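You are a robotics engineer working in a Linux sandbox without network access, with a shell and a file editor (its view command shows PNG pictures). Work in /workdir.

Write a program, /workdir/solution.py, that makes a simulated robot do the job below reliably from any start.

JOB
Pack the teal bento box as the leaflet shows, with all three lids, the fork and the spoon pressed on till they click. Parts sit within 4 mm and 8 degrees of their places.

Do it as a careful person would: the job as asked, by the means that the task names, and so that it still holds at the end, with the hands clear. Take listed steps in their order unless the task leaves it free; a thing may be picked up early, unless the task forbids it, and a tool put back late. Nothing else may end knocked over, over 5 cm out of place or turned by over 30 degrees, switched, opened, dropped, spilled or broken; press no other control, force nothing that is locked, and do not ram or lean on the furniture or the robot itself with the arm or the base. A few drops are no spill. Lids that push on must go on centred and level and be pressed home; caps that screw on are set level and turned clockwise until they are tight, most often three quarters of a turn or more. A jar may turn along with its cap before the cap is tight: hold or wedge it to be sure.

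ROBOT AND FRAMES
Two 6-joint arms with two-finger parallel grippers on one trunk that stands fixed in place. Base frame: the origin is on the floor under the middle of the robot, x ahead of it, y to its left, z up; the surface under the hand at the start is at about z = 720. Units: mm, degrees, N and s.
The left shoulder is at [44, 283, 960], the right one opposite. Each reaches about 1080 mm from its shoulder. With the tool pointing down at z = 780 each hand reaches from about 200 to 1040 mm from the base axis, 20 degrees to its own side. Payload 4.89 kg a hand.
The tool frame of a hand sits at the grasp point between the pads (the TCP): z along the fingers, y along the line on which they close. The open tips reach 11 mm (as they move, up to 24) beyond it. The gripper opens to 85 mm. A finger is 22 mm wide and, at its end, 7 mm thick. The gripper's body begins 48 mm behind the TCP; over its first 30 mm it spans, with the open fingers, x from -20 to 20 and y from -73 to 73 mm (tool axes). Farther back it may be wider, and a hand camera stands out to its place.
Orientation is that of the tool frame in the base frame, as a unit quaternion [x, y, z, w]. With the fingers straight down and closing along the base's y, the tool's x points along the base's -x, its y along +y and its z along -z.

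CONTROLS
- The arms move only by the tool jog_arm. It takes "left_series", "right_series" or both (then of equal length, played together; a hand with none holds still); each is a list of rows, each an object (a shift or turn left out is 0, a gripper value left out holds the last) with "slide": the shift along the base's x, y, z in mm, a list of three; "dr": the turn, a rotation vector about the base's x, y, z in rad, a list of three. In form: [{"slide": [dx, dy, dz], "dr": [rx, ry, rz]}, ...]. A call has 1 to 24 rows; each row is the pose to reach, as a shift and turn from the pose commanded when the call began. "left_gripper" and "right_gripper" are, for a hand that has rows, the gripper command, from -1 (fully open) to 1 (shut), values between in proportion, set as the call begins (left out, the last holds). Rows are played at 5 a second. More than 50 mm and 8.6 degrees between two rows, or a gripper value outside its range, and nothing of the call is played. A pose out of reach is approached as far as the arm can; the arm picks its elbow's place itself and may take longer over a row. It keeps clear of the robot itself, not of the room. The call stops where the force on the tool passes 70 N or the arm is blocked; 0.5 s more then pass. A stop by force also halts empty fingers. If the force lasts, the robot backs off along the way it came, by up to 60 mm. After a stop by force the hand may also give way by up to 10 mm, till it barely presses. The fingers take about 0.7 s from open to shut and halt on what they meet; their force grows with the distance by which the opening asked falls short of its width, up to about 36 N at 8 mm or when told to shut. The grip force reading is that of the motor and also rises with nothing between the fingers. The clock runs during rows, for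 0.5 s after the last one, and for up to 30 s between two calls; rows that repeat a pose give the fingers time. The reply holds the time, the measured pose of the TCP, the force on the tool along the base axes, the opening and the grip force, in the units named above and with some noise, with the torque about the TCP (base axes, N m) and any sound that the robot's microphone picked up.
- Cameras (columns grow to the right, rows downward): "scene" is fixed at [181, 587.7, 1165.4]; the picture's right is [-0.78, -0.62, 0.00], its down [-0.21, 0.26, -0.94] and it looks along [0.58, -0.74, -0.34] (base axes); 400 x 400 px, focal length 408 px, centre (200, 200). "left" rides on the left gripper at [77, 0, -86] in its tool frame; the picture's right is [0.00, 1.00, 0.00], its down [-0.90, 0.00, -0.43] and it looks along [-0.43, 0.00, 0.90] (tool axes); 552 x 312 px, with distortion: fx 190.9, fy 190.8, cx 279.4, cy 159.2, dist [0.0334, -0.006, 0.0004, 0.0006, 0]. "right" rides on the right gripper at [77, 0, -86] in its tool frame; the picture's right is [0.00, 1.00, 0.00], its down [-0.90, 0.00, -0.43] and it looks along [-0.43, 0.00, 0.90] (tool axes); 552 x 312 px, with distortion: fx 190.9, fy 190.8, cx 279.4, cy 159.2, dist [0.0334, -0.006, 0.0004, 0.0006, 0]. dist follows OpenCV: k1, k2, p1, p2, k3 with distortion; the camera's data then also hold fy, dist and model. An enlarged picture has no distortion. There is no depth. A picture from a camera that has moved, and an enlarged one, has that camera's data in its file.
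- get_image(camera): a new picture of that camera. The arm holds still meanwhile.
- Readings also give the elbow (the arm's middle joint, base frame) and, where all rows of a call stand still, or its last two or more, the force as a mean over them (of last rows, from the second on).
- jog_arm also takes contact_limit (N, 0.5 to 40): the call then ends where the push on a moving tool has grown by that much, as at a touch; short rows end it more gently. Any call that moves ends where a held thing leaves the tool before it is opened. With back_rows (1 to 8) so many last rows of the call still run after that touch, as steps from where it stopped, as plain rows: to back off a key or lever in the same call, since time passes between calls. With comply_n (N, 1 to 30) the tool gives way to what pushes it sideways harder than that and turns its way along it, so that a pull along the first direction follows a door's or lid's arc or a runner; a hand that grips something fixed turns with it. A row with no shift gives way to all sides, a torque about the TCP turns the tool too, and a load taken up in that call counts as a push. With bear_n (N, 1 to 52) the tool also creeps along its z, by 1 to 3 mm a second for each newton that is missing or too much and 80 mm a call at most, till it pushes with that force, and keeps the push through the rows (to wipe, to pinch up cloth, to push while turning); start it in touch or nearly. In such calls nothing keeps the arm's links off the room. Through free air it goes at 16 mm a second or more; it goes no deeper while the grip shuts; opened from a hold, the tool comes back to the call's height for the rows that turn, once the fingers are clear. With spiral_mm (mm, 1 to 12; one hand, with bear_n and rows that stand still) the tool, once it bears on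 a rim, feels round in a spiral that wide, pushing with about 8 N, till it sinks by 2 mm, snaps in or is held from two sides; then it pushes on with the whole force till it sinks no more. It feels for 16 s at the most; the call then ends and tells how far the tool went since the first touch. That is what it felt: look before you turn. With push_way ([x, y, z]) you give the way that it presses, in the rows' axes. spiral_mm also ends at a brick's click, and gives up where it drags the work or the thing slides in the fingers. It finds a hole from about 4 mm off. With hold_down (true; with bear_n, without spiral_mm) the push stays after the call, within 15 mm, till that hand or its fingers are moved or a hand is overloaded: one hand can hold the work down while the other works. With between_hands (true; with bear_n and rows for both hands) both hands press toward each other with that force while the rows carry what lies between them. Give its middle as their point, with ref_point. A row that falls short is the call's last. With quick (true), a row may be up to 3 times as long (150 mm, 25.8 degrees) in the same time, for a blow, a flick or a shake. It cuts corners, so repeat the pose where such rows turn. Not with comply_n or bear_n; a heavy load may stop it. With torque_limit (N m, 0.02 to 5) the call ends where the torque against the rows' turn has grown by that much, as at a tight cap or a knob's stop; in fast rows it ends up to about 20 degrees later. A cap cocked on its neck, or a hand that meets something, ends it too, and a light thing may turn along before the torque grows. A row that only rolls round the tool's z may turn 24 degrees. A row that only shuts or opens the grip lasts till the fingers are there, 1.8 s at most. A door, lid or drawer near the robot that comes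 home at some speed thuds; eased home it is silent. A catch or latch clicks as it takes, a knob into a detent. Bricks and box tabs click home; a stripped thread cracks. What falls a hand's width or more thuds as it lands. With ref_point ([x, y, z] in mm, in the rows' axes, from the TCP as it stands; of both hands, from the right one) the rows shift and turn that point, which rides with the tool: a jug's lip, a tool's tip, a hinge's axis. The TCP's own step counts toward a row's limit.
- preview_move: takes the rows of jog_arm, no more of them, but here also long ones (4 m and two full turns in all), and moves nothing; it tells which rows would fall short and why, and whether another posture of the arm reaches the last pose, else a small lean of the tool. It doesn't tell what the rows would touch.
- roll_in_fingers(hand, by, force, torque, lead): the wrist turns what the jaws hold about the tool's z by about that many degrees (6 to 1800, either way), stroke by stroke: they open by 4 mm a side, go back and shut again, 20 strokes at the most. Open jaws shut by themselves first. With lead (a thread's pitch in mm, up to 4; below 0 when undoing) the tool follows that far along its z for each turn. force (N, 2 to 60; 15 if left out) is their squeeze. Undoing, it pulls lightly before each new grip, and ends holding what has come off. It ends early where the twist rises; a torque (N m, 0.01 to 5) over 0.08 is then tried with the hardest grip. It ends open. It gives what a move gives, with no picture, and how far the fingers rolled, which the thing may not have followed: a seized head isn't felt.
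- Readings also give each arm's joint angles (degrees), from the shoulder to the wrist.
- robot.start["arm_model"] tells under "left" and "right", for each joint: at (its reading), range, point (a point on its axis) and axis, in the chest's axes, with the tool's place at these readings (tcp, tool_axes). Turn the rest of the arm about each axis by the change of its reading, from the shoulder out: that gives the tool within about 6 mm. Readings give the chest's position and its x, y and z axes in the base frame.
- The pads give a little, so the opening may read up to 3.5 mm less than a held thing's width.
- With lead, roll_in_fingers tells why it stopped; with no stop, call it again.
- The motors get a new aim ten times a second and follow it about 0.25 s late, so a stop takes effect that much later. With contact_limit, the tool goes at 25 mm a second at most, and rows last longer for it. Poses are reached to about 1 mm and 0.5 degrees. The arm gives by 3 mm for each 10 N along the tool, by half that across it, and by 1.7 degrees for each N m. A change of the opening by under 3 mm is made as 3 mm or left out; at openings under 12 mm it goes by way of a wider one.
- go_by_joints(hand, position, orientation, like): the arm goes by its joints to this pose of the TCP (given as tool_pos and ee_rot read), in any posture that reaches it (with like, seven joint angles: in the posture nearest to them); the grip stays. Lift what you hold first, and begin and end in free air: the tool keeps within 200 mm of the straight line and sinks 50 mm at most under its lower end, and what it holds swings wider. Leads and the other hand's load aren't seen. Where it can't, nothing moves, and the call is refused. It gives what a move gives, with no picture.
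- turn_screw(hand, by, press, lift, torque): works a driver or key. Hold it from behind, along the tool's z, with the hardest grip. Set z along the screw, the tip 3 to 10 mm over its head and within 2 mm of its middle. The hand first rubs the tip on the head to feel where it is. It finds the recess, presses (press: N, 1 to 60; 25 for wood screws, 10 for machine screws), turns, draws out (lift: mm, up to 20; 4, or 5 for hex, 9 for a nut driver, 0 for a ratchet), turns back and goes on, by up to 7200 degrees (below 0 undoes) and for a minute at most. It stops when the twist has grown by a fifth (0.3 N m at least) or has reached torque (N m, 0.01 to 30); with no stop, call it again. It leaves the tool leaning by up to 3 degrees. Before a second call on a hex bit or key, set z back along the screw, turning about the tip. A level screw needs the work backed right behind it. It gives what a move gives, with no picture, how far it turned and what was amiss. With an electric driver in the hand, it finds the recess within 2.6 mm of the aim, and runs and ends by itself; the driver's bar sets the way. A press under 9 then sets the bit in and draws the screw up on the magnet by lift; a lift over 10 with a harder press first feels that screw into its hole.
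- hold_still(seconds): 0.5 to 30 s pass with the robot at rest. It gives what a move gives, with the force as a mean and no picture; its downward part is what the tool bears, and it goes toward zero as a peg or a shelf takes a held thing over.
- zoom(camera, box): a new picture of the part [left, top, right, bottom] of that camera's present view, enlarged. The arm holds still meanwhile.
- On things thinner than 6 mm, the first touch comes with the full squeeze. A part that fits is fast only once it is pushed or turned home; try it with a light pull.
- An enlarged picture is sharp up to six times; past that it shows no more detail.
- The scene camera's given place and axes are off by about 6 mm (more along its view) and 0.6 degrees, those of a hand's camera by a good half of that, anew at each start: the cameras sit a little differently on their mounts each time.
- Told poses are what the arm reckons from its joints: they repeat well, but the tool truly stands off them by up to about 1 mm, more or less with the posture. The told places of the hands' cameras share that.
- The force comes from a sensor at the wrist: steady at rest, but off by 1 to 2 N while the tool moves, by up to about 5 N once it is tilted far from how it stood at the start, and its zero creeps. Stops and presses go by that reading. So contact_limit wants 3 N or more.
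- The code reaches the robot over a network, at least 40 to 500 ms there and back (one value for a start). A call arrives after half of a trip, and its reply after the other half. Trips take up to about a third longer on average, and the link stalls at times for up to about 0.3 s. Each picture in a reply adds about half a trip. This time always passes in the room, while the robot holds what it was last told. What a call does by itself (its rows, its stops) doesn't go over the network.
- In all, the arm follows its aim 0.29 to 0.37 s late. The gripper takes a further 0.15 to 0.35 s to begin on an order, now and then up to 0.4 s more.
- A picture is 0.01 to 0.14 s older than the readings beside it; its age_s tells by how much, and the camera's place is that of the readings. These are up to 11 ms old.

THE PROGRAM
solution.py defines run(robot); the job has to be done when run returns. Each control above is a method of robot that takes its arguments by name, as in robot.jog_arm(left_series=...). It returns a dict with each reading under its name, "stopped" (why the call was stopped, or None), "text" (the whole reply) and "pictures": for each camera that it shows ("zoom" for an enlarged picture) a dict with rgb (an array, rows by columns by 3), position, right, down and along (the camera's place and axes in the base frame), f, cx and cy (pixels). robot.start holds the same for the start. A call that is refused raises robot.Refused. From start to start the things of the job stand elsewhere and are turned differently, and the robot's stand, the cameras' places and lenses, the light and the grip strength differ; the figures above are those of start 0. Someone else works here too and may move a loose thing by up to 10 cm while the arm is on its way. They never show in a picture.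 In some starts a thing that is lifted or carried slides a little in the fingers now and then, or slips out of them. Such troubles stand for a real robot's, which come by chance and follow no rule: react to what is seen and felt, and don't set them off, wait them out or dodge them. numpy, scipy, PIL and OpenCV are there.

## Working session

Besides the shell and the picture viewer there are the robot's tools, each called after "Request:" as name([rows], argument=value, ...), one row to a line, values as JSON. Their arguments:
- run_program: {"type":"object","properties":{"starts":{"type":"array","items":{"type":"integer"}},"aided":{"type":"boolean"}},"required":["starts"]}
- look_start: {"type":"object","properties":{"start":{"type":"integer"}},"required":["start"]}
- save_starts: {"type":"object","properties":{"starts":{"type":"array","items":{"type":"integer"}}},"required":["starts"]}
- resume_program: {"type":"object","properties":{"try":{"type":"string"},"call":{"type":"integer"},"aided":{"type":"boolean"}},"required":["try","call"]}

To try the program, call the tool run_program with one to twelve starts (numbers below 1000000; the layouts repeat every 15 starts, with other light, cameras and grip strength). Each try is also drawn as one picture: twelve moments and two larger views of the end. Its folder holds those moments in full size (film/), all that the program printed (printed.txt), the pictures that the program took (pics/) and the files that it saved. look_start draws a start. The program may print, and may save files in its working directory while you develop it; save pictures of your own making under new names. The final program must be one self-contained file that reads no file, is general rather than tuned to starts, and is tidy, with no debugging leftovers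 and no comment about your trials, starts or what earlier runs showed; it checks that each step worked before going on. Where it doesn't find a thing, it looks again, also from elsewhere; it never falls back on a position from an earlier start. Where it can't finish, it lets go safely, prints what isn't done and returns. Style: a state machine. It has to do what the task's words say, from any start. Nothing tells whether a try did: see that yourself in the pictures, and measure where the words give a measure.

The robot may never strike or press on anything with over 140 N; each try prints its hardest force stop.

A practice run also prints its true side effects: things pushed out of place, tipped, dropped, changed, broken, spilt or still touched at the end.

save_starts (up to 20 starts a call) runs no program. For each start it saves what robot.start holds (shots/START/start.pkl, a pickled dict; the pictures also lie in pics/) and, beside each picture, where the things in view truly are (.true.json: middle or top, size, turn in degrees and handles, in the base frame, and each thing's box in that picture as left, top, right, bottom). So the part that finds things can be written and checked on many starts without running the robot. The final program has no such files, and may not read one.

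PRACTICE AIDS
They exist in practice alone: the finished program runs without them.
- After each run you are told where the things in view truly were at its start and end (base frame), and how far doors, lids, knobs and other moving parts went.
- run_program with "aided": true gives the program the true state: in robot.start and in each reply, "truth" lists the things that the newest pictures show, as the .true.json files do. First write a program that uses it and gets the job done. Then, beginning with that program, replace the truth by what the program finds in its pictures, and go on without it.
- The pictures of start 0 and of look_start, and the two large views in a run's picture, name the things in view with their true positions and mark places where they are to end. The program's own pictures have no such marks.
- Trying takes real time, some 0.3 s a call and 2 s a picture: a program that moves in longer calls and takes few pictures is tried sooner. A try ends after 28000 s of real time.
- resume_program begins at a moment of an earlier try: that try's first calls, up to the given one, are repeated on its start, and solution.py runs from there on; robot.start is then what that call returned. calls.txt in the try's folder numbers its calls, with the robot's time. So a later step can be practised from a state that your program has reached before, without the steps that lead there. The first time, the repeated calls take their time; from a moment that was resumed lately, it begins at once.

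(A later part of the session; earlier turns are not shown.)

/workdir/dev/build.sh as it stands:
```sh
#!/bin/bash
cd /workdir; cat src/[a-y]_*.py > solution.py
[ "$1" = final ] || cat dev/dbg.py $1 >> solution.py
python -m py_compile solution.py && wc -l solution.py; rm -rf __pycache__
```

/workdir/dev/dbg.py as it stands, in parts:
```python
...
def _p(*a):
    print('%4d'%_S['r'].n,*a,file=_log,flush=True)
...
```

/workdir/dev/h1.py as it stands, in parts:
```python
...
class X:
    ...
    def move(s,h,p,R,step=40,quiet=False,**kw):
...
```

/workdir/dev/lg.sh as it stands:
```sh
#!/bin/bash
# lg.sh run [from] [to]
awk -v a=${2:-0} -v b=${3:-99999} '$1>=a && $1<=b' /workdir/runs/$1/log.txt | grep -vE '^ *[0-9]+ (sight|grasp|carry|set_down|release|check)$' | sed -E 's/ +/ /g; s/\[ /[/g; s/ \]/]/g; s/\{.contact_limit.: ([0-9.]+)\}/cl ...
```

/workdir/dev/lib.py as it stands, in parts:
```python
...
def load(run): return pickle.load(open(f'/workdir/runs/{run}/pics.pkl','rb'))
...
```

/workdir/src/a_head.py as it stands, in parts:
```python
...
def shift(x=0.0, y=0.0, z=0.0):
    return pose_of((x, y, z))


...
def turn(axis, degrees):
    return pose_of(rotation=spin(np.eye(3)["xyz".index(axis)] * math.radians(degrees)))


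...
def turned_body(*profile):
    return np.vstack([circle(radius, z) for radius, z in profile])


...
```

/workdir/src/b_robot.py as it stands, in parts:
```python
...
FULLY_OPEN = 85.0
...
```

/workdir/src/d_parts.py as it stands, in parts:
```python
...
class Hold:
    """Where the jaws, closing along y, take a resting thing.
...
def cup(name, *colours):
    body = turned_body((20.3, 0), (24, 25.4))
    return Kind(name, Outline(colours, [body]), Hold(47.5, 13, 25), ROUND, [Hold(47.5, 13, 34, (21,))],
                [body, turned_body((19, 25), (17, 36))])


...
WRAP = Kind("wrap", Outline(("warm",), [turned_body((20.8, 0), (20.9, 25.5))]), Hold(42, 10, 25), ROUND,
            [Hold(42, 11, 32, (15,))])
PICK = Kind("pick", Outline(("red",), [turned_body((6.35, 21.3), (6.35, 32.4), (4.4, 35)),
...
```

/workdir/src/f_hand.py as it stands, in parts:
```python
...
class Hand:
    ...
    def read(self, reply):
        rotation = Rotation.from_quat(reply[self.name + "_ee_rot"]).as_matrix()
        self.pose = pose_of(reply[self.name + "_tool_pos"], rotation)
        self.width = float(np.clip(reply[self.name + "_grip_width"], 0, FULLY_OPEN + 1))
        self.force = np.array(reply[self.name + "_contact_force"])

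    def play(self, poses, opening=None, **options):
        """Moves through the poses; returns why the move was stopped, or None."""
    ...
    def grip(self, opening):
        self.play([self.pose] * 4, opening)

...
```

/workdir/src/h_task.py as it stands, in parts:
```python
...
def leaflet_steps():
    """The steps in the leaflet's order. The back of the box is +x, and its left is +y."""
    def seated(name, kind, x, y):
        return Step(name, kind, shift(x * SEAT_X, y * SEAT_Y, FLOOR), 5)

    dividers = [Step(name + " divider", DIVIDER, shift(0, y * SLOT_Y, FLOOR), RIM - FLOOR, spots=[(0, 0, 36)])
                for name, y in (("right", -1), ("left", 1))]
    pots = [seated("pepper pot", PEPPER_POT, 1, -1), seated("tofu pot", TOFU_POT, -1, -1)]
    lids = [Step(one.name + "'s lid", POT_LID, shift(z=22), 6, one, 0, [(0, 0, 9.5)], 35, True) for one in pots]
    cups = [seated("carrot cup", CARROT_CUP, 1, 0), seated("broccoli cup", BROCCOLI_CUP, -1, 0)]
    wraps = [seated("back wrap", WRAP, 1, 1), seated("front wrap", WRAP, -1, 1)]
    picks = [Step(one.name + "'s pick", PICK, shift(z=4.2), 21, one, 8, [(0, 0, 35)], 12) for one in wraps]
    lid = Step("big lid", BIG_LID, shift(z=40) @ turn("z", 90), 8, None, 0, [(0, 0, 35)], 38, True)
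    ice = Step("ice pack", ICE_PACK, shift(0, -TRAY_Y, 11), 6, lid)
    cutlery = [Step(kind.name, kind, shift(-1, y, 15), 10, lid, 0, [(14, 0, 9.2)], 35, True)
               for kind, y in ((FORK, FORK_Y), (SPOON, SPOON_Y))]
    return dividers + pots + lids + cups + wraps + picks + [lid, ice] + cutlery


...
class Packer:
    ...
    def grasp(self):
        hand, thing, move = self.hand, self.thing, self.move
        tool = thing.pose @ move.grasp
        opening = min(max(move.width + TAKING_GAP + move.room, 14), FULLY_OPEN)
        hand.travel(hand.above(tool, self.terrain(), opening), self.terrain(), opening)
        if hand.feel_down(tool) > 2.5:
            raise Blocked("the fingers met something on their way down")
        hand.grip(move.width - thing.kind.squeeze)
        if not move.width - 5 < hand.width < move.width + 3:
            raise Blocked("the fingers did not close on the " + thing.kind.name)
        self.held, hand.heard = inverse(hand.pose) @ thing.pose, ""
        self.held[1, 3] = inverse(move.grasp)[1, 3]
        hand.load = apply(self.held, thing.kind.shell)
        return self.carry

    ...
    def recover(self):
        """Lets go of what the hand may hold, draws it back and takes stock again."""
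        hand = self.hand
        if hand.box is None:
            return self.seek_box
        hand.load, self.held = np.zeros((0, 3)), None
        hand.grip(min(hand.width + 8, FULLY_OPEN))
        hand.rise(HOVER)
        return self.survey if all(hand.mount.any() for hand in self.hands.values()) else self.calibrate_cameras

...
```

```bash
cd /workdir; dev/lg.sh 018_start2 44 | head -60; echo ======; dev/lg.sh 018_start1 44 | head -90
```

```text
 45 cpu 5s
 45 found [('big li', 848, -373, 746), ('ice pa', 608, -122, 740), ('pot li', 915, 253, 733), ('pot li', 610, 108, 733), ('spoon', 637, -306, 742), ('carrot', 798, 166, 7
 46 ===== carrot cup try 1 L cost 2.8 w 47.5 room 14.0 tilt 8 8 [799.4 166. 748.]
 50 fit#5 measure [19, 20] m 99 98 99 97 98 *99 sh 1.00 [797.4 165.6 729.3] lean 0.0 d [-2.2 -0.8 -0.7] rot [-1. 0.6 -1.5]
 52 l cl6 [795.9 166.2 764.6] F [-0.2 -0.9 0.5] w 66.3 0.0 
 53 l [796. 166. 765.6] F [-0.3 -0.4 3.1] w 39.5 5.6 
 53 !! Blocked('the fingers did not close on the carrot cup')
 53 recover
 55 survey
 72 found [('carrot', 798, 165, 747), ('brocco', 836, 238, 747), ('wrap', 707, 128, 743), ('wrap', 612, 295, 740), ('pick', 777, -163, 734), ('pick', 706, 320, 735)]
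 73 ===== carrot cup try 2 L cost 2.7 w 47.5 room 14.0 tilt 7 8 [799.4 165.1 747.3]
 77 fit#11 measure [29, 30] m 99 99 98 99 99 *96 sh 1.00 [797.5 165.4 729.3] lean 0.0 d [-1.5 0.1 0.] rot [-0.7 -1.3 -2.2]
 79 l cl6 [795.4 166. 764.4] F [0. -0.6 0.2] w 66.3 0.1 
 80 l [795.6 166. 765.9] F [-0.2 -0.6 3.] w 39.5 5.3 
 80 !! Blocked('the fingers did not close on the carrot cup')
 80 recover
 82 survey
 99 found [('carrot', 798, 165, 748), ('brocco', 836, 238, 747), ('wrap', 707, 128, 743), ('wrap', 612, 295, 741), ('pick', 777, -163, 734), ('pick', 706, 320, 736)]
 100 ===== carrot cup try 3 L cost 2.7 w 47.5 room 14.0 tilt 6 8 [799.4 165. 747.9]
 104 fit#17 measure [39, 40] m 98 98 98 97 98 *98 sh 1.00 [797.3 165. 729.3] lean 0.0 d [-1.5 -0. -0.6] rot [0.1 -1.9 3.3]
 106 l cl6 [795.4 164.7 764.7] F [0.1 -0.7 0.1] w 66.3 0.0 
 107 l [795.5 164.7 766.3] F [-1. -0.6 2.6] w 40.0 6.4 
 107 !! Blocked('the fingers did not close on the carrot cup')
 107 recover
======
 47 cpu 6s
 47 found [('big li', 901, -455, 746), ('ice pa', 674, -224, 735), ('pot li', 650, 43, 733), ('pot li', 744, 191, 734), ('spoon', 687, -406, 742), ('carrot', 664, 218, 75
 47 ===== big lid try 1 R cost 3.1 w 12 room 14.0 tilt 4 0 [900.8 -455.2 746.3]
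 52 fit#2 measure [19, 20] m 57 60 *100 100 55 59 sh 0.59 [899.8 -454.2 729.3] lean 3.4 d [-0. 0.5 0.5] rot [-0.1 -0.3 -0.1]
 54 r cl6 [901.5 -455.5 767.9] F [-0.3 1. 1.] w 30.7 0.0 
 55 r [901.5 -455.5 767.9] F [-0.2 0.1 -0.1] w 12.0 26.4 
 57 fit#6 measure_held [21] m *100 100 100 100 100 sh 0.41 [846.3 -130.7 794.2] lean 0.1 d [0.1 -0.1 -0.] rot [0. -0. -0.]
 59 r cl6 [847. -130.8 819.1] F [-0.3 0.5 -1.6] w 12.0 26.3 
 60 r cl10 [847. -130.6 811.] F [-0.9 0.4 0.] w 12.0 26.3 row 17 : 
 61 r [847. -130.6 811.] F [-1. 0.7 -0.8] w 29.1 0.1 heard: snap
 62 r [846.6 -130.5 855.4] F [-0.5 0.4 -0.7] w 29.1 0.0 
 62 left at [0.3 0.1 2.9] rot [0. -0.2 0.1]
 66 fit#11 measure [22, 23] m *98 98 98 98 98 40 sh 0.58 [847.2 -130.3 771.9] lean 0.0 d [-0. 0.3 -0.4] rot [-0. 0.2 -0.4]
 66 checked [0.3 0.4 2.5] rot [0. 0. -0.3] False -> press
 66 press
 68 r cl6 [847.5 -130.1 834.5] F [-0.7 0.2 -0.7] w 0.0 20.3 
 69 r cl38 [848.7 -129.6 830.] F [-2.8 0. 2.] w 0.0 20.3 row 20 : 
 74 fit#17 measure [24, 25] m *92 91 91 91 92 47 sh 0.75 [847.1 -130.6 772.2] lean 0.0 d [-0.1 -0.4 0.8] rot [-0. -0. -0.]
 74 checked [0.2 0. 2.8] rot [0. -0. -0.4] False -> press
 74 press
 76 r cl6 [847.3 -129.9 834.3] F [-0.4 0.5 -0.3] w 0.0 22.8 
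 77 r cl38 [847.5 -130.5 829.9] F [-0.8 0.3 2.6] w 0.0 18.1 row 20 : 
 82 fit#23 measure [26, 27] m *91 91 91 91 91 52 sh 0.75 [847.2 -130.5 772.1] lean 0.0 d [0.2 0.2 0.8] rot [0. -0. 0.]
 82 checked [0.4 0.2 2.7] rot [0. -0. -0.3] False -> choose
 82 SKIP
 82 ===== ice pack try 1 R cost 5.1 w 46 room 14.0 tilt 8 8 [673.6 -224. 735.5]
 86 fit#34 measure [28, 29] m 100 99 99 99 99 *100 sh 0.97 [673.5 -224.6 729.4] lean 0.0 d [-0.1 -0.5 2.8] rot [0.2 -0.2 -0.1]
 88 r cl6 [671.6 -225.9 759.5] F [-0.3 0.4 -1.] w 64.7 0.1 
 89 r [671.7 -225.9 759.7] F [-0.5 0.5 -0.3] w 46.0 25.9 
 91 fit#35 measure_held [30] m *100 100 100 100 100 sh 0.77 [896.6 -130.8 808.2] lean 0.2 d [-0. 0.1 0.1] rot [0. -0. 0.]
 91 fit#40 BIG_LID [30] m 0.90 sh 0.18 [847.1 -130.8 772.1] lean 0.0 d [-0.1 -0.3 0.] rot [0. 0. 0.]
 93 r cl6 [896.4 -133.7 821.8] F [0. 0.7 -0.8] w 46.0 26.7 
 94 r cl10 [896.5 -133.2 813.1] F [-0.1 0.5 0.4] w 46.0 26.1 row 21 : 
 95 r [896.5 -133.3 813.1] F [-0.2 0.5 -0.2] w 55.1 0.0 
 96 r [896.4 -132.7 858.3] F [-0.3 0.4 -0.8] w 55.1 0.1 
 96 left at [0.1 0. -0.2] rot [0. 0.1 0.2]
 100 fit#46 measure [31, 32] m 75 76 76 75 75 *75 sh 0.97 [896.7 -130.9 783.1] lean 0.0 d [0.3 -0.1 0.2] rot [-0. -0.1 0.]
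 100 checked [0.4 -0.1 -0.] rot [-0. 0. 0.2] True -> choose
 100 ===== fork try 1 R cost 5.8 w 13 room 14.0 tilt 8 8 [746.6 -406.5 742.3]
 104 fit#52 measure [33, 34] m 89 90 90 90 89 *88 sh 0.94 [746.6 -406.9 737.4] lean 0.0 d [-0.2 -0.2 -0.3] rot [-0.2 2.3 -0.]
 106 r cl6 [746.7 -391.7 760.6] F [-0.4 0.6 -0.7] w 32.5 0.1 
 107 r [746.7 -391.8 760.6] F [-0.4 0.4 -1.1] w 12.7 25.7 
 109 fit#53 measure_held [35] m *83 83 84 84 84 sh 0.60 [815.2 -131. 814.6] lean 0.3 d [-0. 0. 0.] rot [0. -0. -0.]
 109 fit#58 BIG_LID [35] m 0.68 sh 0.29 [847.7 -131.5 772.1] lean 0.0 d [0.5 -1. -0.] rot [-0. -0. 0.]
 111 r cl6 [815.7 -117.4 822.6] F [-0.7 0.3 -0.8] w 12.7 26.1 
 112 r cl10 [815.9 -116.9 811.2] F [-1. 0.2 0.3] w 12.7 25.6 row 21 : 
 113 r [816. -116.9 811.2] F [-0.7 0.1 -0.8] w 20.8 0.2 
 114 r [815.4 -117.4 855.3] F [-0.8 0.4 -1.8] w 20.8 0.1 
 114 left at [0.1 0.3 0.9] rot [0.1 0.1 0.3]
 118 fit#63 measure [36, 37] m 89 90 91 91 *89 66 sh 0.92 [815.9 -132. 789.6] lean 0.0 d [0.1 -0.1 1.6] rot [-0.1 -0.1 -0.2]
 118 checked [0.2 0.3 2.5] rot [0. 0. 0.1] False -> press
 118 press
 120 r cl6 [816.3 -118. 826.2] F [-0.5 0.2 -1.] w 0.0 21.6 
 121 r cl35 [816.3 -118. 819.3] F [-1.3 0.4 3.1] w 0.0 18.2 heard: snap | row 21 : 
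 126 fit#70 measure [38, 39] m 89 88 88 87 89 *86 sh 0.84 [815.8 -131.2 787.1] lean 0.0 d [-0.1 0.8 0.] rot [0. 0. -0.2]
 126 checked [0.1 1.1 0.] rot [0. 0. -0.1] True -> choose
 126 ===== spoon try 1 R cost 6.0 w 13 room 14.0 tilt 8 8 [686.7 -406.4 742.3]
 130 fit#76 measure [40, 41] m 96 97 97 97 96 *94 sh 0.94 [686.9 -406.6 737.4] lean 0.0 d [0.2 -0.4 -0.3] rot [-0. 0.2 0.]
 132 r cl6 [687.1 -391.7 760.8] F [-0.7 0.6 -0.5] w 32.5 0.1 
 133 r [687.1 -391.7 760.8] F [-0.7 0.5 -0.8] w 12.7 25.3 
 135 fit#77 measure_held [42] m *93 94 98 98 98 sh 0.58 [783.2 -131.6 812.6] lean 0.2 d [0. 0.1 0.] rot [0. 0. 0.]
 135 fit#82 BIG_LID [42] m 0.55 sh 0.24 [847.9 -133.2 772.1] lean 0.0 d [0.2 -1.8 0.] rot [0. -0. -0.1]
 137 r cl6 [783.8 -117.3 823.5] F [-0.1 0.4 -1.2] w 12.7 25.2 
 138 r cl10 [784. -116.9 811.6] F [-0.5 0.2 0.7] w 12.7 25.4 row 19 : 
 139 r [784. -117. 811.7] F [-0.6 0.3 -0.7] w 20.8 0.0 
 140 r [783.8 -117.1 856.] F [-0.2 0.2 -2.] w 21.3 0.0 
 140 left at [0.1 0.3 1.1] rot [0. -0. -0.1]
 144 fit#83 measure [43, 44] m *95 97 97 97 95 83 sh 0.91 [783.9 -131.8 789.1] lean 0.0 d [0.1 -0.1 0.9] rot [-0. 0. -0.1]
 144 checked [0.2 0.2 2.] rot [0. 0. -0.2] False -> press
 144 press
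 146 r cl6 [784.1 -117.4 825.5] F [0.1 1. -0.9] w 0.0 21.6 
 147 r cl35 [784.6 -117.4 819.3] F [-1.9 0.3 2.8] w 0.0 17.7 heard: snap | row 21 : 
 152 fit#94 measure [45, 46] m 90 92 92 92 90 *89 sh 0.83 [784. -131.1 787.1] lean 0.0 d [0.1 0.8 0.] rot [-0. -0. -0.]
 152 checked [0.3 1. 0.] rot [0. 0. -0.2] True -> choose
 152 finish
```

```bash
cd /workdir; for s in 0 6; do dev/lg.sh 018_start$s 44 | grep -E '=====|snap|checked|cl3|cl10|heard|SKIP'; echo; done; for s in 3 5; do dev/lg.sh 018_start$s 44 | head -12; done; ls runs/018_start1; cat runs/018_start1/printed.txt | tail -30 | cut -c1-400
```

```text
 47 ===== big lid try 1 R cost 3.0 w 12 room 14.0 tilt 0 0 [825.3 -447.4 746.2]
 61 r cl10 [797. -179.8 810.2] F [0.3 -0.2 1.2] w 12.2 30.2 row 18 : 
 62 r [796.9 -179.8 810.1] F [0. -0.1 0.3] w 29.1 0.0 heard: snap
 67 checked [0.1 -0.1 2.9] rot [-0. 0. 0.4] False -> press
 70 r cl38 [797.4 -179.3 830.3] F [-0.7 1.7 3.1] w 0.0 26.0 row 19 : 
 75 checked [0.1 -0. 2.8] rot [-0. 0. 0.3] False -> press
 78 r cl38 [797.1 -179.3 830.3] F [0.2 0.7 3.8] w 0.0 26.0 row 18 : 
 83 checked [0.4 -0.1 2.8] rot [-0. -0. 0.3] False -> choose
 83 SKIP
 83 ===== ice pack try 1 R cost 9.3 w 46 room 6.9 tilt 16 16 [663.8 -264. 736.6]
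 95 r cl10 [847.1 -212.6 813.] F [0.1 0.2 1.5] w 46.1 34.5 row 21 : 
 101 checked [0.3 -0.6 0.] rot [0. 0. 0.4] True -> choose
 101 ===== fork try 1 R cost 5.8 w 13 room 14.0 tilt 8 8 [697.2 -455.6 741.7]
 113 r cl10 [765.7 -168.4 810.9] F [0.1 0.3 1.] w 12.8 33.6 row 20 : 
 119 checked [-0.1 0.1 1.9] rot [0. 0. -0.1] False -> press
 122 r cl35 [765.9 -167.4 819.4] F [-1.2 1.1 3.] w 0.0 26.1 heard: snap | row 20 : 
 127 checked [0.1 2.4 0.] rot [0. 0. -0.1] True -> choose
 127 ===== spoon try 1 R cost 6.1 w 13 room 14.0 tilt 8 8 [637.2 -455.8 741.4]
 139 r cl10 [734.1 -167.9 811.4] F [-0.5 0.6 1.4] w 12.8 34.6 row 20 : 
 145 checked [0.2 0.4 1.9] rot [0. 0. -0.4] False -> press
 148 r cl35 [734.7 -168.2 819.] F [-1.6 2.2 4.] w 0.0 25.8 heard: snap | row 20 : 
 153 checked [0.4 2.5 0.] rot [0. 0. -0.3] True -> choose

 49 ===== big lid try 1 R cost 3.1 w 12 room 14.0 tilt 0 0 [924.1 -519.4 746.1]
 61 r cl10 [896.2 -181.3 809.6] F [0.3 -0.1 0.5] w 12.0 29.9 row 18 : 
 62 r [896.2 -181.3 809.7] F [-0.1 -0.2 0.] w 29.2 0.0 heard: snap
 67 checked [-0.7 0.2 2.9] rot [-0. 0. 0.1] False -> press
 70 r cl38 [896.9 -180.6 830.1] F [-1.2 0.3 4.] w 0.0 26.2 row 20 : 
 75 checked [-0.9 0.1 2.7] rot [-0. 0. 0.1] False -> press
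 78 r cl38 [897.3 -180.7 830.1] F [-0.3 0. 3.2] w 0.0 26.1 row 20 : 
 83 checked [-0.5 0.1 2.7] rot [-0. 0. 0.1] False -> choose
 83 SKIP
 83 ===== ice pack try 1 R cost 7.8 w 46 room 14.0 tilt 12 16 [745.9 -270.9 736.5]
 96 r cl10 [945.3 -184. 813.2] F [0.3 0.5 0.7] w 46.0 34.0 row 21 : 
 102 checked [-0. 1.6 0.] rot [-1.3 -0.4 -0.4] True -> choose
 102 ===== fork try 1 R cost 5.8 w 13 room 14.0 tilt 8 8 [796.8 -457.2 741.6]
 114 r cl10 [865.5 -167.3 811.3] F [-0.1 -0.4 0.5] w 12.8 33.6 row 20 : 
 120 checked [0.9 -0.2 2.4] rot [0. -0. 0.2] False -> press
 123 r cl35 [865.7 -168.2 819.2] F [-0.3 -0.6 3.5] w 0.0 27.5 heard: snap | row 21 : 
 128 checked [0.9 0.1 0.] rot [0. -0. 0.1] True -> choose
 128 ===== spoon try 1 R cost 5.6 w 13 room 14.0 tilt 9 8 [736.8 -457.1 741.2]
 140 r cl10 [833.4 -166.4 810.8] F [-0.2 -0.6 1.6] w 12.8 32.4 row 18 : 
 146 checked [0.5 0.1 2.7] rot [0. -0. -0.4] False -> press
 149 r cl35 [833.7 -167.4 819.2] F [-0.7 -0.3 4.1] w 0.0 27.3 heard: snap | row 21 : 
 154 checked [1.1 0.2 0.] rot [0. -0. -0.4] True -> choose

 45 cpu 5s
 45 found [('big li', 830, -360, 746), ('ice pa', 614, -196, 738), ('pot li', 616, 92, 733), ('pot li', 586, -46, 731), ('spoon', 637, -356, 741), ('carrot', 653, 278, 75
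 45 ===== carrot cup try 1 R cost 2.8 w 47.5 room 14.0 tilt 9 8 [653.2 278.2 751.2]
 49 fit#5 measure [19, 20] m 100 100 100 100 100 *100 sh 1.00 [652.8 278.6 729.1] lean 0.0 d [-0.5 0.1 -4.1] rot [-0.8 0.4 1.3]
 51 r cl6 [651.7 278.3 764.1] F [0.4 -0.6 0.1] w 66.5 0.0 
 52 r [651.6 278. 765.4] F [0.3 -0.9 2.6] w 39.9 6.5 
 52 !! Blocked('the fingers did not close on the carrot cup')
 52 recover
 54 survey
 73 found [('carrot', 653, 279, 748), ('brocco', 791, 229, 746), ('wrap', 709, 133, 742), ('wrap', 582, 253, 737), ('pick', 819, 121, 735), ('pick', 789, 60, 735)]
 75 ===== carrot cup try 2 R cost 2.9 w 47.5 room 14.0 tilt 10 8 [651.6 278.4 748.2]
 79 fit#11 measure [29, 30] m 96 97 96 97 96 *96 sh 1.00 [652.5 279.6 729.1] lean 0.0 d [0.1 1. -1.1] rot [-0.7 2.4 1.6]
 49 cpu 5s
 49 found [('big li', 930, -360, 746), ('ice pa', 716, -160, 739), ('pot li', 801, 224, 734), ('pot li', 759, 40, 733), ('spoon', 738, -356, 741), ('carrot', 862, 88, 747
 49 ===== carrot cup try 1 R cost 3.8 w 47.5 room 14.0 tilt 18 16 [862. 88.2 747.4]
 54 fit#5 measure [19, 20] m 88 88 88 88 89 *86 sh 1.00 [862. 88.3 729.3] lean 0.0 d [-0. -0.7 -0.1] rot [-2.7 0.1 3.9]
 56 r cl6 [860.2 85.9 765.6] F [0.4 0.1 0.3] w 66.5 0.0 
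 57 r [860.4 85.7 766.4] F [0.1 -0.7 2.3] w 40.0 6.1 
 57 !! Blocked('the fingers did not close on the carrot cup')
 57 recover
 59 survey
 79 found [('carrot', 862, 89, 747), ('brocco', 923, 202, 747), ('wrap', 697, -41, 740), ('wrap', 725, 266, 741), ('pick', 779, -108, 736), ('pick', 809, 97, 735)]
 81 ===== carrot cup try 2 R cost 3.6 w 47.5 room 13.8 tilt 16 16 [861.1 88.5 747.4]
 85 fit#11 measure [29, 30] m 94 94 94 94 94 *91 sh 1.00 [861.7 88.7 729.3] lean 0.0 d [0.6 -0.4 -0.] rot [-1.9 -0.1 2.2]
calls.txt
film
film.png
fits.pkl
log.txt
pics
printed.txt
shots.pkl
solution.py
The box is packed.
```

```bash
cd /workdir; python - <<'E'
import json
d=json.load(open('shots/0/pics/000_scene.true.json')) if __import__('os').path.exists('shots/0/pics/000_scene.true.json') else None
import glob
print(glob.glob('shots/0/**',recursive=True))
print(json.dumps(d)[:5000])
E
```

```text
['shots/0/', 'shots/0/start.pkl', 'shots/0/pics', 'shots/0/pics/000_scene.png', 'shots/0/pics/000_left.json', 'shots/0/pics/000_left.png', 'shots/0/pics/000_scene.json', 'shots/0/pics/000_scene.true.json', 'shots/0/pics/000_right.true.json', 'shots/0/pics/000_right.png', 'shots/0/pics/000_left.true.json', 'shots/0/pics/000_right.json']
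{"time_s": 0.0, "things": [{"name": "green box divider", "centre": [817.0, 215.0, 747.0], "size": [3.0, 150.0, 36.0], "yaw": -90.0, "tilt": 0, "foot_top_z": [729.0, 765.0], "box": [44, 265, 93, 307]}, {"name": "green box divider", "centre": [817.0, 180.0, 747.0], "size": [3.0, 150.0, 36.0], "yaw": -90.0, "tilt": 0, "foot_top_z": [729.0, 765.0], "box": [59, 258, 108, 296]}, {"name": "tofu spread pot", "centre": [937.0, 151.0, 739.0], "size": [47.0, 47.0, 28.0], "yaw": 167.0, "tilt": 17, "foot_top_z": [718.0, 761.0], "box": [49, 248, 72, 267]}, {"name": "pepper spread pot", "centre": [895.0, 61.0, 743.0], "size": [47.0, 47.0, 28.0], "yaw": -179.0, "tilt": 0, "foot_top_z": [729.0, 757.0], "box": [94, 238, 115, 257]}, {"name": "green broccoli cup", "centre": [699.0, 211.0, 747.0], "size": [48.0, 48.0, 36.0], "yaw": -168.0, "tilt": 0, "foot_top_z": [729.0, 765.0], "box": [94, 294, 122, 322]}, {"name": "yellow carrot cup", "centre": [817.0, -12.0, 747.0], "size": [48.0, 48.0, 36.0], "yaw": -21.0, "tilt": 0, "foot_top_z": [729.0, 765.0], "box": [141, 237, 162, 256]}, {"name": "pinwheel wrap", "centre": [652.0, 137.0, 742.0], "size": [42.0, 42.0, 26.0], "yaw": 86.0, "tilt": 0, "foot_top_z": [729.0, 755.0], "box": [145, 288, 169, 313]}, {"name": "red food pick", "centre": [606.0, -187.0, 735.0], "size": [13.0, 13.0, 35.0], "yaw": 97.0, "tilt": 88, "foot_top_z": [728.0, 742.0], "box": [260, 246, 275, 253]}, {"name": "pinwheel wrap", "centre": [631.0, 55.0, 742.0], "size": [42.0, 42.0, 26.0], "yaw": 63.0, "tilt": 0, "foot_top_z": [729.0, 755.0], "box": [184, 275, 205, 298]}, {"name": "red food pick", "centre": [699.0, 17.0, 735.0], "size": [13.0, 13.0, 35.0], "yaw": 34.0, "tilt": 88, "foot_top_z": [728.0, 742.0], "box": [178, 265, 185, 275]}, {"name": "blue ice pack", "centre": [664.0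, -265.0, 738.0], "size": [120.0, 46.0, 18.0], "yaw": -104.0, "tilt": 0, "foot_top_z": [729.0, 747.0], "box": [241, 222, 286, 242]}, {"name": "purple pot lid", "centre": [795.0, 101.0, 734.0], "size": [54.0, 54.0, 10.0], "yaw": -39.0, "tilt": 0, "foot_top_z": [729.0, 739.0], "box": [108, 264, 134, 281]}, {"name": "purple pot lid", "centre": [622.0, -41.0, 734.0], "size": [54.0, 54.0, 10.0], "yaw": -10.0, "tilt": 0, "foot_top_z": [729.0, 739.0], "box": [214, 264, 239, 281]}, {"name": "green bento lid", "centre": [825.0, -448.0, 746.0], "size": [236.0, 166.0, 35.0], "yaw": 83.0, "tilt": 0, "foot_top_z": [729.0, 764.0], "box": [213, 186, 293, 217]}, {"name": "orange lunch fork", "centre": [697.0, -456.0, 741.0], "size": [126.0, 22.0, 9.0], "yaw": -90.0, "tilt": 0, "foot_top_z": [737.0, 746.0], "box": [275, 202, 300, 216]}, {"name": "pink lunch spoon", "centre": [637.0, -456.0, 741.0], "size": [126.0, 26.0, 9.0], "yaw": -90.0, "tilt": 0, "foot_top_z": [737.0, 746.0], "box": [294, 205, 318, 221]}]}
```

```bash
cd /workdir; python - <<'E'
import re
def sub(f,a,b,n=1):
    s=open(f).read(); assert a in s,(f,a); open(f,'w').write(s.replace(a,b) if n==0 else s.replace(a,b,n))
sub('src/h_task.py','shift(z=40) @ turn("z", 90), 8,','shift(z=42.7) @ turn("z", 90), 5.5,')
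sub('src/d_parts.py','[body, turned_body((19, 25), (17, 36))])','[body, turned_body((19, 25), (17, 36))], 7)')
sub('src/d_parts.py','[Hold(42, 11, 32, (15,))])','[Hold(42, 11, 32, (15,))], squeeze=4)')
sub('src/f_hand.py','''        self.force = np.array(reply[self.name + "_contact_force"])
''','''        self.force = np.array(reply[self.name + "_contact_force"])
        self.squeeze = reply[self.name + "_grasp_force"]
''')
sub('src/h_task.py','if not move.width - 5 < hand.width < move.width + 3:','if hand.squeeze < 1 or not move.width - 8 < hand.width < move.width + 3:')
sub('src/h_task.py','''        hand.grip(min(hand.width + 8, FULLY_OPEN))
''','''        hand.grip(min(hand.width + 14, FULLY_OPEN))
''')
E
cat > dev/x_stop.py <<'E'
def _stop(self,name):
    if name=='choose' and self.step and self.step.kind is WRAP: WRAP.squeeze=4 if self.step.name.startswith('back') else 6
    if name=='check' and not self.thing.packed and not self.move.staged and (self.presses>=2 or self.step.tries>=3):
        _p('  SKIP'); self.step.thing=self.thing; self.thing.packed=True; _S['skip']=1
    return self.troubles>=2 or (self.step is not None and self.step.tries>=4)
_S['stop']=_stop
E
dev/build.sh dev/x_stop.py
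```

```text
1523 solution.py
```

Request:
run_program(starts=[2,3,5,7,8,11])

```text
start 2: the program ran to its end; ended at 511 s after 217 calls; force stops 0; side effects: none; picture: runs/019_start2/film.png
truly, at the start (base frame, mm): green box divider middle [817.0, 365.0, 747.0], turned -90.0 degrees; green box divider middle [817.0, 330.0, 747.0], turned -90.0 degrees; tofu spread pot middle [714.0, 245.0, 743.0], turned -101.0 degrees; pepper spread pot middle [909.0, 161.0, 743.0], turned -14.0 degrees; green broccoli cup middle [835.0, 238.0, 747.0], turned -147.0 degrees; yellow carrot cup middle [797.0, 165.0, 747.0], turned -90.0 degrees; pinwheel wrap middle [611.0, 295.0, 742.0], turned -12.0 degrees; red food pick middle [706.0, 318.0, 735.0], turned 95.0 degrees; pinwheel wrap middle [706.0, 128.0, 742.0], turned -155.0 degrees; red food pick middle [778.0, -164.0, 735.0], turned 107.0 degrees; blue ice pack middle [607.0, -122.0, 738.0], turned 71.0 degrees; purple pot lid middle [914.0, 252.0, 734.0], turned 177.0 degrees; purple pot lid middle [609.0, 108.0, 734.0], turned 92.0 degrees; green bento lid middle [848.0, -373.0, 746.0], turned 95.0 degrees; orange lunch fork middle [697.0, -306.0, 741.0], turned -90.0 degrees; pink lunch spoon middle [637.0, -306.0, 741.0], turned -90.0 degrees
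truly, at the end (base frame, mm): green box divider middle [797.0, 7.0, 751.0], turned -90.0 degrees; green box divider middle [798.0, -67.0, 751.0], turned -90.0 degrees; tofu spread pot middle [761.0, -105.0, 747.0], turned -155.0 degrees; pepper spread pot middle [836.0, -104.0, 747.0], turned -65.0 degrees; green broccoli cup middle [835.0, 238.0, 747.0], turned -147.0 degrees; yellow carrot cup middle [828.0, -25.0, 754.0], turned -136.0 degrees; pinwheel wrap middle [611.0, 295.0, 742.0], turned -12.0 degrees; red food pick middle [706.0, 316.0, 735.0], turned 95.0 degrees; pinwheel wrap middle [706.0, 128.0, 742.0], turned -155.0 degrees; blue ice pack middle [607.0, -122.0, 738.0], turned 71.0 degrees; purple pot lid middle [761.0, -105.0, 760.0], turned 134.0 degrees; purple pot lid middle [836.0, -104.0, 760.0], turned 60.0 degrees; green bento lid middle [848.0, -373.0, 746.0], turned 95.0 degrees; orange lunch fork middle [697.0, -306.0, 741.0], turned -90.0 degrees; pink lunch spoon middle [637.0, -306.0, 741.0], turned -90.0 degrees; teal bento box middle [798.0, -30.0, 753.0], turned -90.0 degrees
Trouble: the fingers did not close on the carrot cup
Trouble: the carrot cup met something on its way down
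Not done: carrot cup, broccoli cup, back wrap, front wrap, back wrap's pick, front wrap's pick, big lid, ice pack, fork, spoon

start 3: the program ran to its end; ended at 639 s after 332 calls; force stops 0; side effects: none; picture: runs/019_start3/film.png
truly, at the start (base frame, mm): green box divider middle [817.0, 315.0, 747.0], turned -90.0 degrees; green box divider middle [817.0, 280.0, 747.0], turned -90.0 degrees; tofu spread pot middle [935.0, 203.0, 739.0], turned 64.0 degrees; pepper spread pot middle [877.0, 115.0, 743.0], turned -90.0 degrees; green broccoli cup middle [790.0, 229.0, 747.0], turned -61.0 degrees; yellow carrot cup middle [653.0, 279.0, 747.0], turned 172.0 degrees; pinwheel wrap middle [708.0, 134.0, 742.0], turned 92.0 degrees; red food pick middle [817.0, 121.0, 735.0], turned -127.0 degrees; pinwheel wrap middle [581.0, 254.0, 739.0], turned 21.0 degrees; red food pick middle [790.0, 61.0, 735.0], turned 173.0 degrees; blue ice pack middle [614.0, -195.0, 738.0], turned 57.0 degrees; purple pot lid middle [586.0, -45.0, 732.0], turned -91.0 degrees; purple pot lid middle [616.0, 93.0, 734.0], turned -103.0 degrees; green bento lid middle [829.0, -360.0, 746.0], turned -90.0 degrees; orange lunch fork middle [697.0, -356.0, 741.0], turned -90.0 degrees; pink lunch spoon middle [637.0, -356.0, 741.0], turned -90.0 degrees
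truly, at the end (base frame, mm): green box divider middle [798.0, -43.0, 751.0], turned -90.0 degrees; green box divider middle [798.0, -117.0, 751.0], turned -90.0 degrees; tofu spread pot middle [762.0, -155.0, 747.0], turned -18.0 degrees; pepper spread pot middle [836.0, -154.0, 747.0], turned -140.0 degrees; green broccoli cup middle [759.0, -78.0, 753.0], turned -109.0 degrees; yellow carrot cup middle [834.0, -82.0, 752.0], turned 175.0 degrees; pinwheel wrap middle [834.0, -5.0, 746.0], turned 65.0 degrees; red food pick middle [834.0, -5.0, 755.0], turned 113.0 degrees; pinwheel wrap middle [759.0, -6.0, 746.0], turned 27.0 degrees; red food pick middle [699.0, 98.0, 735.0], turned 149.0 degrees; blue ice pack middle [614.0, -195.0, 738.0], turned 57.0 degrees; purple pot lid middle [762.0, -155.0, 760.0], turned 75.0 degrees; purple pot lid middle [836.0, -154.0, 760.0], turned -5.0 degrees; green bento lid middle [829.0, -360.0, 746.0], turned -90.0 degrees; orange lunch fork middle [697.0, -356.0, 741.0], turned -90.0 degrees; pink lunch spoon middle [637.0, -356.0, 741.0], turned -90.0 degrees
Trouble: row 9 steps farther than a row can; nothing moved
Trouble: row 9 steps farther than a row can; nothing moved
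Not done: front wrap's pick, big lid, ice pack, fork, spoon

start 5: the program ran to its end; ended at 508 s after 263 calls; force stops 0; side effects: none; picture: runs/019_start5/film.png
truly, at the start (base frame, mm): green box divider middle [917.0, 315.0, 747.0], turned -90.0 degrees; green box divider middle [917.0, 280.0, 747.0], turned -90.0 degrees; tofu spread pot middle [1016.0, 196.0, 743.0], turned 151.0 degrees; pepper spread pot middle [977.0, 115.0, 743.0], turned -90.0 degrees; green broccoli cup middle [923.0, 202.0, 747.0], turned 116.0 degrees; yellow carrot cup middle [862.0, 88.0, 747.0], turned -123.0 degrees; pinwheel wrap middle [725.0, 266.0, 742.0], turned -12.0 degrees; red food pick middle [808.0, 98.0, 735.0], turned -87.0 degrees; pinwheel wrap middle [697.0, -41.0, 742.0], turned 25.0 degrees; red food pick middle [781.0, -110.0, 735.0], turned -2.0 degrees; blue ice pack middle [716.0, -160.0, 738.0], turned 173.0 degrees; purple pot lid middle [801.0, 224.0, 734.0], turned 3.0 degrees; purple pot lid middle [759.0, 40.0, 734.0], turned 151.0 degrees; green bento lid middle [929.0, -360.0, 746.0], turned -90.0 degrees; orange lunch fork middle [797.0, -356.0, 741.0], turned -90.0 degrees; pink lunch spoon middle [737.0, -356.0, 741.0], turned -90.0 degrees
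truly, at the end (base frame, mm): green box divider middle [898.0, -42.0, 751.0], turned -90.0 degrees; green box divider middle [898.0, -116.0, 751.0], turned -90.0 degrees; tofu spread pot middle [862.0, -155.0, 747.0], turned 108.0 degrees; pepper spread pot middle [936.0, -154.0, 747.0], turned -63.0 degrees; green broccoli cup middle [923.0, 202.0, 747.0], turned 116.0 degrees; yellow carrot cup middle [933.0, -82.0, 753.0], turned -75.0 degrees; pinwheel wrap middle [725.0, 266.0, 742.0], turned -12.0 degrees; red food pick middle [808.0, 100.0, 735.0], turned -87.0 degrees; pinwheel wrap middle [697.0, -41.0, 742.0], turned 25.0 degrees; red food pick middle [779.0, -110.0, 735.0], turned -2.0 degrees; blue ice pack middle [716.0, -160.0, 738.0], turned 173.0 degrees; purple pot lid middle [862.0, -155.0, 760.0], turned 50.0 degrees; purple pot lid middle [936.0, -154.0, 760.0], turned 147.0 degrees; green bento lid middle [929.0, -360.0, 746.0], turned -90.0 degrees; orange lunch fork middle [797.0, -356.0, 741.0], turned -90.0 degrees; pink lunch spoon middle [737.0, -356.0, 741.0], turned -90.0 degrees
Not done: carrot cup, broccoli cup, back wrap, front wrap, back wrap's pick, front wrap's pick, big lid, ice pack, fork, spoon

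start 7: the program ran to its end; ended at 906 s after 452 calls; force stops 0; side effects: none; picture: runs/019_start7/film.png
truly, at the start (base frame, mm): green box divider middle [917.0, 265.0, 747.0], turned -90.0 degrees; green box divider middle [917.0, 230.0, 747.0], turned -90.0 degrees; tofu spread pot middle [1007.0, 170.0, 743.0], turned 73.0 degrees; pepper spread pot middle [977.0, 65.0, 743.0], turned -90.0 degrees; green broccoli cup middle [877.0, 168.0, 747.0], turned 50.0 degrees; yellow carrot cup middle [899.0, 31.0, 747.0], turned -143.0 degrees; pinwheel wrap middle [746.0, 223.0, 742.0], turned -94.0 degrees; red food pick middle [698.0, 55.0, 735.0], turned 62.0 degrees; pinwheel wrap middle [786.0, 41.0, 742.0], turned -46.0 degrees; red food pick middle [692.0, -20.0, 735.0], turned -103.0 degrees; blue ice pack middle [740.0, -266.0, 738.0], turned -111.0 degrees; purple pot lid middle [782.0, 142.0, 734.0], turned -65.0 degrees; purple pot lid middle [681.0, -81.0, 731.0], turned 1.0 degrees; green bento lid middle [929.0, -410.0, 746.0], turned -90.0 degrees; orange lunch fork middle [797.0, -406.0, 741.0], turned -90.0 degrees; pink lunch spoon middle [737.0, -406.0, 741.0], turned -90.0 degrees
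truly, at the end (base frame, mm): green box divider middle [898.0, -92.0, 751.0], turned -90.0 degrees; green box divider middle [899.0, -167.0, 751.0], turned -90.0 degrees; tofu spread pot middle [862.0, -203.0, 747.0], turned -93.0 degrees; pepper spread pot middle [936.0, -203.0, 747.0], turned -170.0 degrees; green broccoli cup middle [860.0, -130.0, 751.0], turned -108.0 degrees; yellow carrot cup middle [932.0, -132.0, 753.0], turned -164.0 degrees; pinwheel wrap middle [934.0, -55.0, 747.0], turned -50.0 degrees; red food pick middle [934.0, -55.0, 756.0], turned 72.0 degrees; pinwheel wrap middle [860.0, -55.0, 746.0], turned -24.0 degrees; red food pick middle [797.0, 49.0, 735.0], turned -26.0 degrees; blue ice pack middle [740.0, -266.0, 738.0], turned -111.0 degrees; purple pot lid middle [862.0, -203.0, 760.0], turned 155.0 degrees; purple pot lid middle [936.0, -203.0, 760.0], turned -166.0 degrees; green bento lid middle [929.0, -410.0, 746.0], turned -90.0 degrees; orange lunch fork middle [797.0, -406.0, 741.0], turned -90.0 degrees; pink lunch spoon middle [737.0, -406.0, 741.0], turned -90.0 degrees
Trouble: stopped in row 9 (right hand): the held thing left the tool; the commanded pose is now the measured one
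Trouble: row 9 steps farther than a row can; nothing moved
Not done: front wrap's pick, big lid, ice pack, fork, spoon

start 8: the program ran to its end; ended at 804 s after 355 calls; force stops 0; side effects: none; picture: runs/019_start8/film.png
truly, at the start (base frame, mm): green box divider middle [817.0, 365.0, 747.0], turned -90.0 degrees; green box divider middle [817.0, 330.0, 747.0], turned -90.0 degrees; tofu spread pot middle [934.0, 250.0, 740.0], turned -5.0 degrees; pepper spread pot middle [580.0, 12.0, 740.0], turned 115.0 degrees; green broccoli cup middle [799.0, 276.0, 747.0], turned 139.0 degrees; yellow carrot cup middle [797.0, 165.0, 747.0], turned -90.0 degrees; pinwheel wrap middle [704.0, 202.0, 742.0], turned 93.0 degrees; red food pick middle [621.0, 67.0, 735.0], turned -115.0 degrees; pinwheel wrap middle [621.0, 311.0, 742.0], turned -60.0 degrees; red food pick middle [632.0, -54.0, 735.0], turned -86.0 degrees; blue ice pack middle [634.0, -115.0, 738.0], turned 169.0 degrees; purple pot lid middle [714.0, 272.0, 734.0], turned 167.0 degrees; purple pot lid middle [637.0, 125.0, 734.0], turned 90.0 degrees; green bento lid middle [829.0, -310.0, 746.0], turned -90.0 degrees; orange lunch fork middle [697.0, -306.0, 741.0], turned -90.0 degrees; pink lunch spoon middle [637.0, -306.0, 741.0], turned -90.0 degrees
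truly, at the end (base frame, mm): green box divider middle [798.0, 7.0, 751.0], turned -90.0 degrees; green box divider middle [799.0, -67.0, 751.0], turned -90.0 degrees; tofu spread pot middle [762.0, -106.0, 747.0], turned -96.0 degrees; pepper spread pot middle [836.0, -105.0, 747.0], turned 137.0 degrees; green broccoli cup middle [760.0, -29.0, 751.0], turned 83.0 degrees; yellow carrot cup middle [834.0, -30.0, 751.0], turned -140.0 degrees; pinwheel wrap middle [760.0, 46.0, 746.0], turned 55.0 degrees; red food pick middle [835.0, 46.0, 755.0], turned 107.0 degrees; pinwheel wrap middle [835.0, 46.0, 746.0], turned -113.0 degrees; red food pick middle [664.0, 113.0, 735.0], turned 151.0 degrees; blue ice pack middle [634.0, -115.0, 738.0], turned 169.0 degrees; purple pot lid middle [762.0, -106.0, 760.0], turned -180.0 degrees; purple pot lid middle [836.0, -105.0, 760.0], turned 105.0 degrees; green bento lid middle [829.0, -310.0, 746.0], turned -90.0 degrees; orange lunch fork middle [697.0, -306.0, 741.0], turned -90.0 degrees; pink lunch spoon middle [637.0, -306.0, 741.0], turned -90.0 degrees
Trouble: the carrot cup met something on its way down
Trouble: row 9 steps farther than a row can; nothing moved
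Not done: front wrap's pick, big lid, ice pack, fork, spoon

start 11: the program ran to its end; ended at 637 s after 318 calls; force stops 0; side effects: none; picture: runs/019_start11/film.png
truly, at the start (base frame, mm): green box divider middle [917.0, 315.0, 747.0], turned -90.0 degrees; green box divider middle [917.0, 280.0, 747.0], turned -90.0 degrees; tofu spread pot middle [1004.0, 158.0, 743.0], turned 121.0 degrees; pepper spread pot middle [886.0, 100.0, 743.0], turned 20.0 degrees; green broccoli cup middle [909.0, 228.0, 747.0], turned 92.0 degrees; yellow carrot cup middle [738.0, 244.0, 747.0], turned -11.0 degrees; pinwheel wrap middle [811.0, 173.0, 742.0], turned 2.0 degrees; red food pick middle [774.0, 302.0, 735.0], turned -114.0 degrees; pinwheel wrap middle [678.0, -37.0, 738.0], turned 98.0 degrees; red food pick middle [836.0, -220.0, 735.0], turned -162.0 degrees; blue ice pack middle [723.0, -140.0, 738.0], turned 17.0 degrees; purple pot lid middle [737.0, 165.0, 734.0], turned 90.0 degrees; purple pot lid middle [747.0, 36.0, 734.0], turned -60.0 degrees; green bento lid middle [929.0, -360.0, 746.0], turned -90.0 degrees; orange lunch fork middle [797.0, -356.0, 741.0], turned -90.0 degrees; pink lunch spoon middle [737.0, -356.0, 741.0], turned -90.0 degrees
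truly, at the end (base frame, mm): green box divider middle [899.0, -42.0, 751.0], turned -90.0 degrees; green box divider middle [900.0, -116.0, 751.0], turned -90.0 degrees; tofu spread pot middle [862.0, -153.0, 747.0], turned 82.0 degrees; pepper spread pot middle [937.0, -155.0, 747.0], turned -50.0 degrees; green broccoli cup middle [888.0, -77.0, 755.0], turned 111.0 degrees; yellow carrot cup middle [933.0, -82.0, 753.0], turned -7.0 degrees; pinwheel wrap middle [811.0, 173.0, 742.0], turned 2.0 degrees; red food pick middle [773.0, 301.0, 735.0], turned -114.0 degrees; pinwheel wrap middle [678.0, -37.0, 738.0], turned 98.0 degrees; red food pick middle [835.0, -220.0, 735.0], turned -162.0 degrees; blue ice pack middle [723.0, -140.0, 738.0], turned 17.0 degrees; purple pot lid middle [937.0, -155.0, 760.0], turned 59.0 degrees; purple pot lid middle [862.0, -153.0, 760.0], turned -108.0 degrees; green bento lid middle [929.0, -360.0, 746.0], turned -90.0 degrees; orange lunch fork middle [797.0, -356.0, 741.0], turned -90.0 degrees; pink lunch spoon middle [737.0, -356.0, 741.0], turned -90.0 degrees
Trouble: the broccoli cup met something on its way down
Not done: broccoli cup, back wrap, front wrap, back wrap's pick, front wrap's pick, big lid, ice pack, fork, spoon
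```

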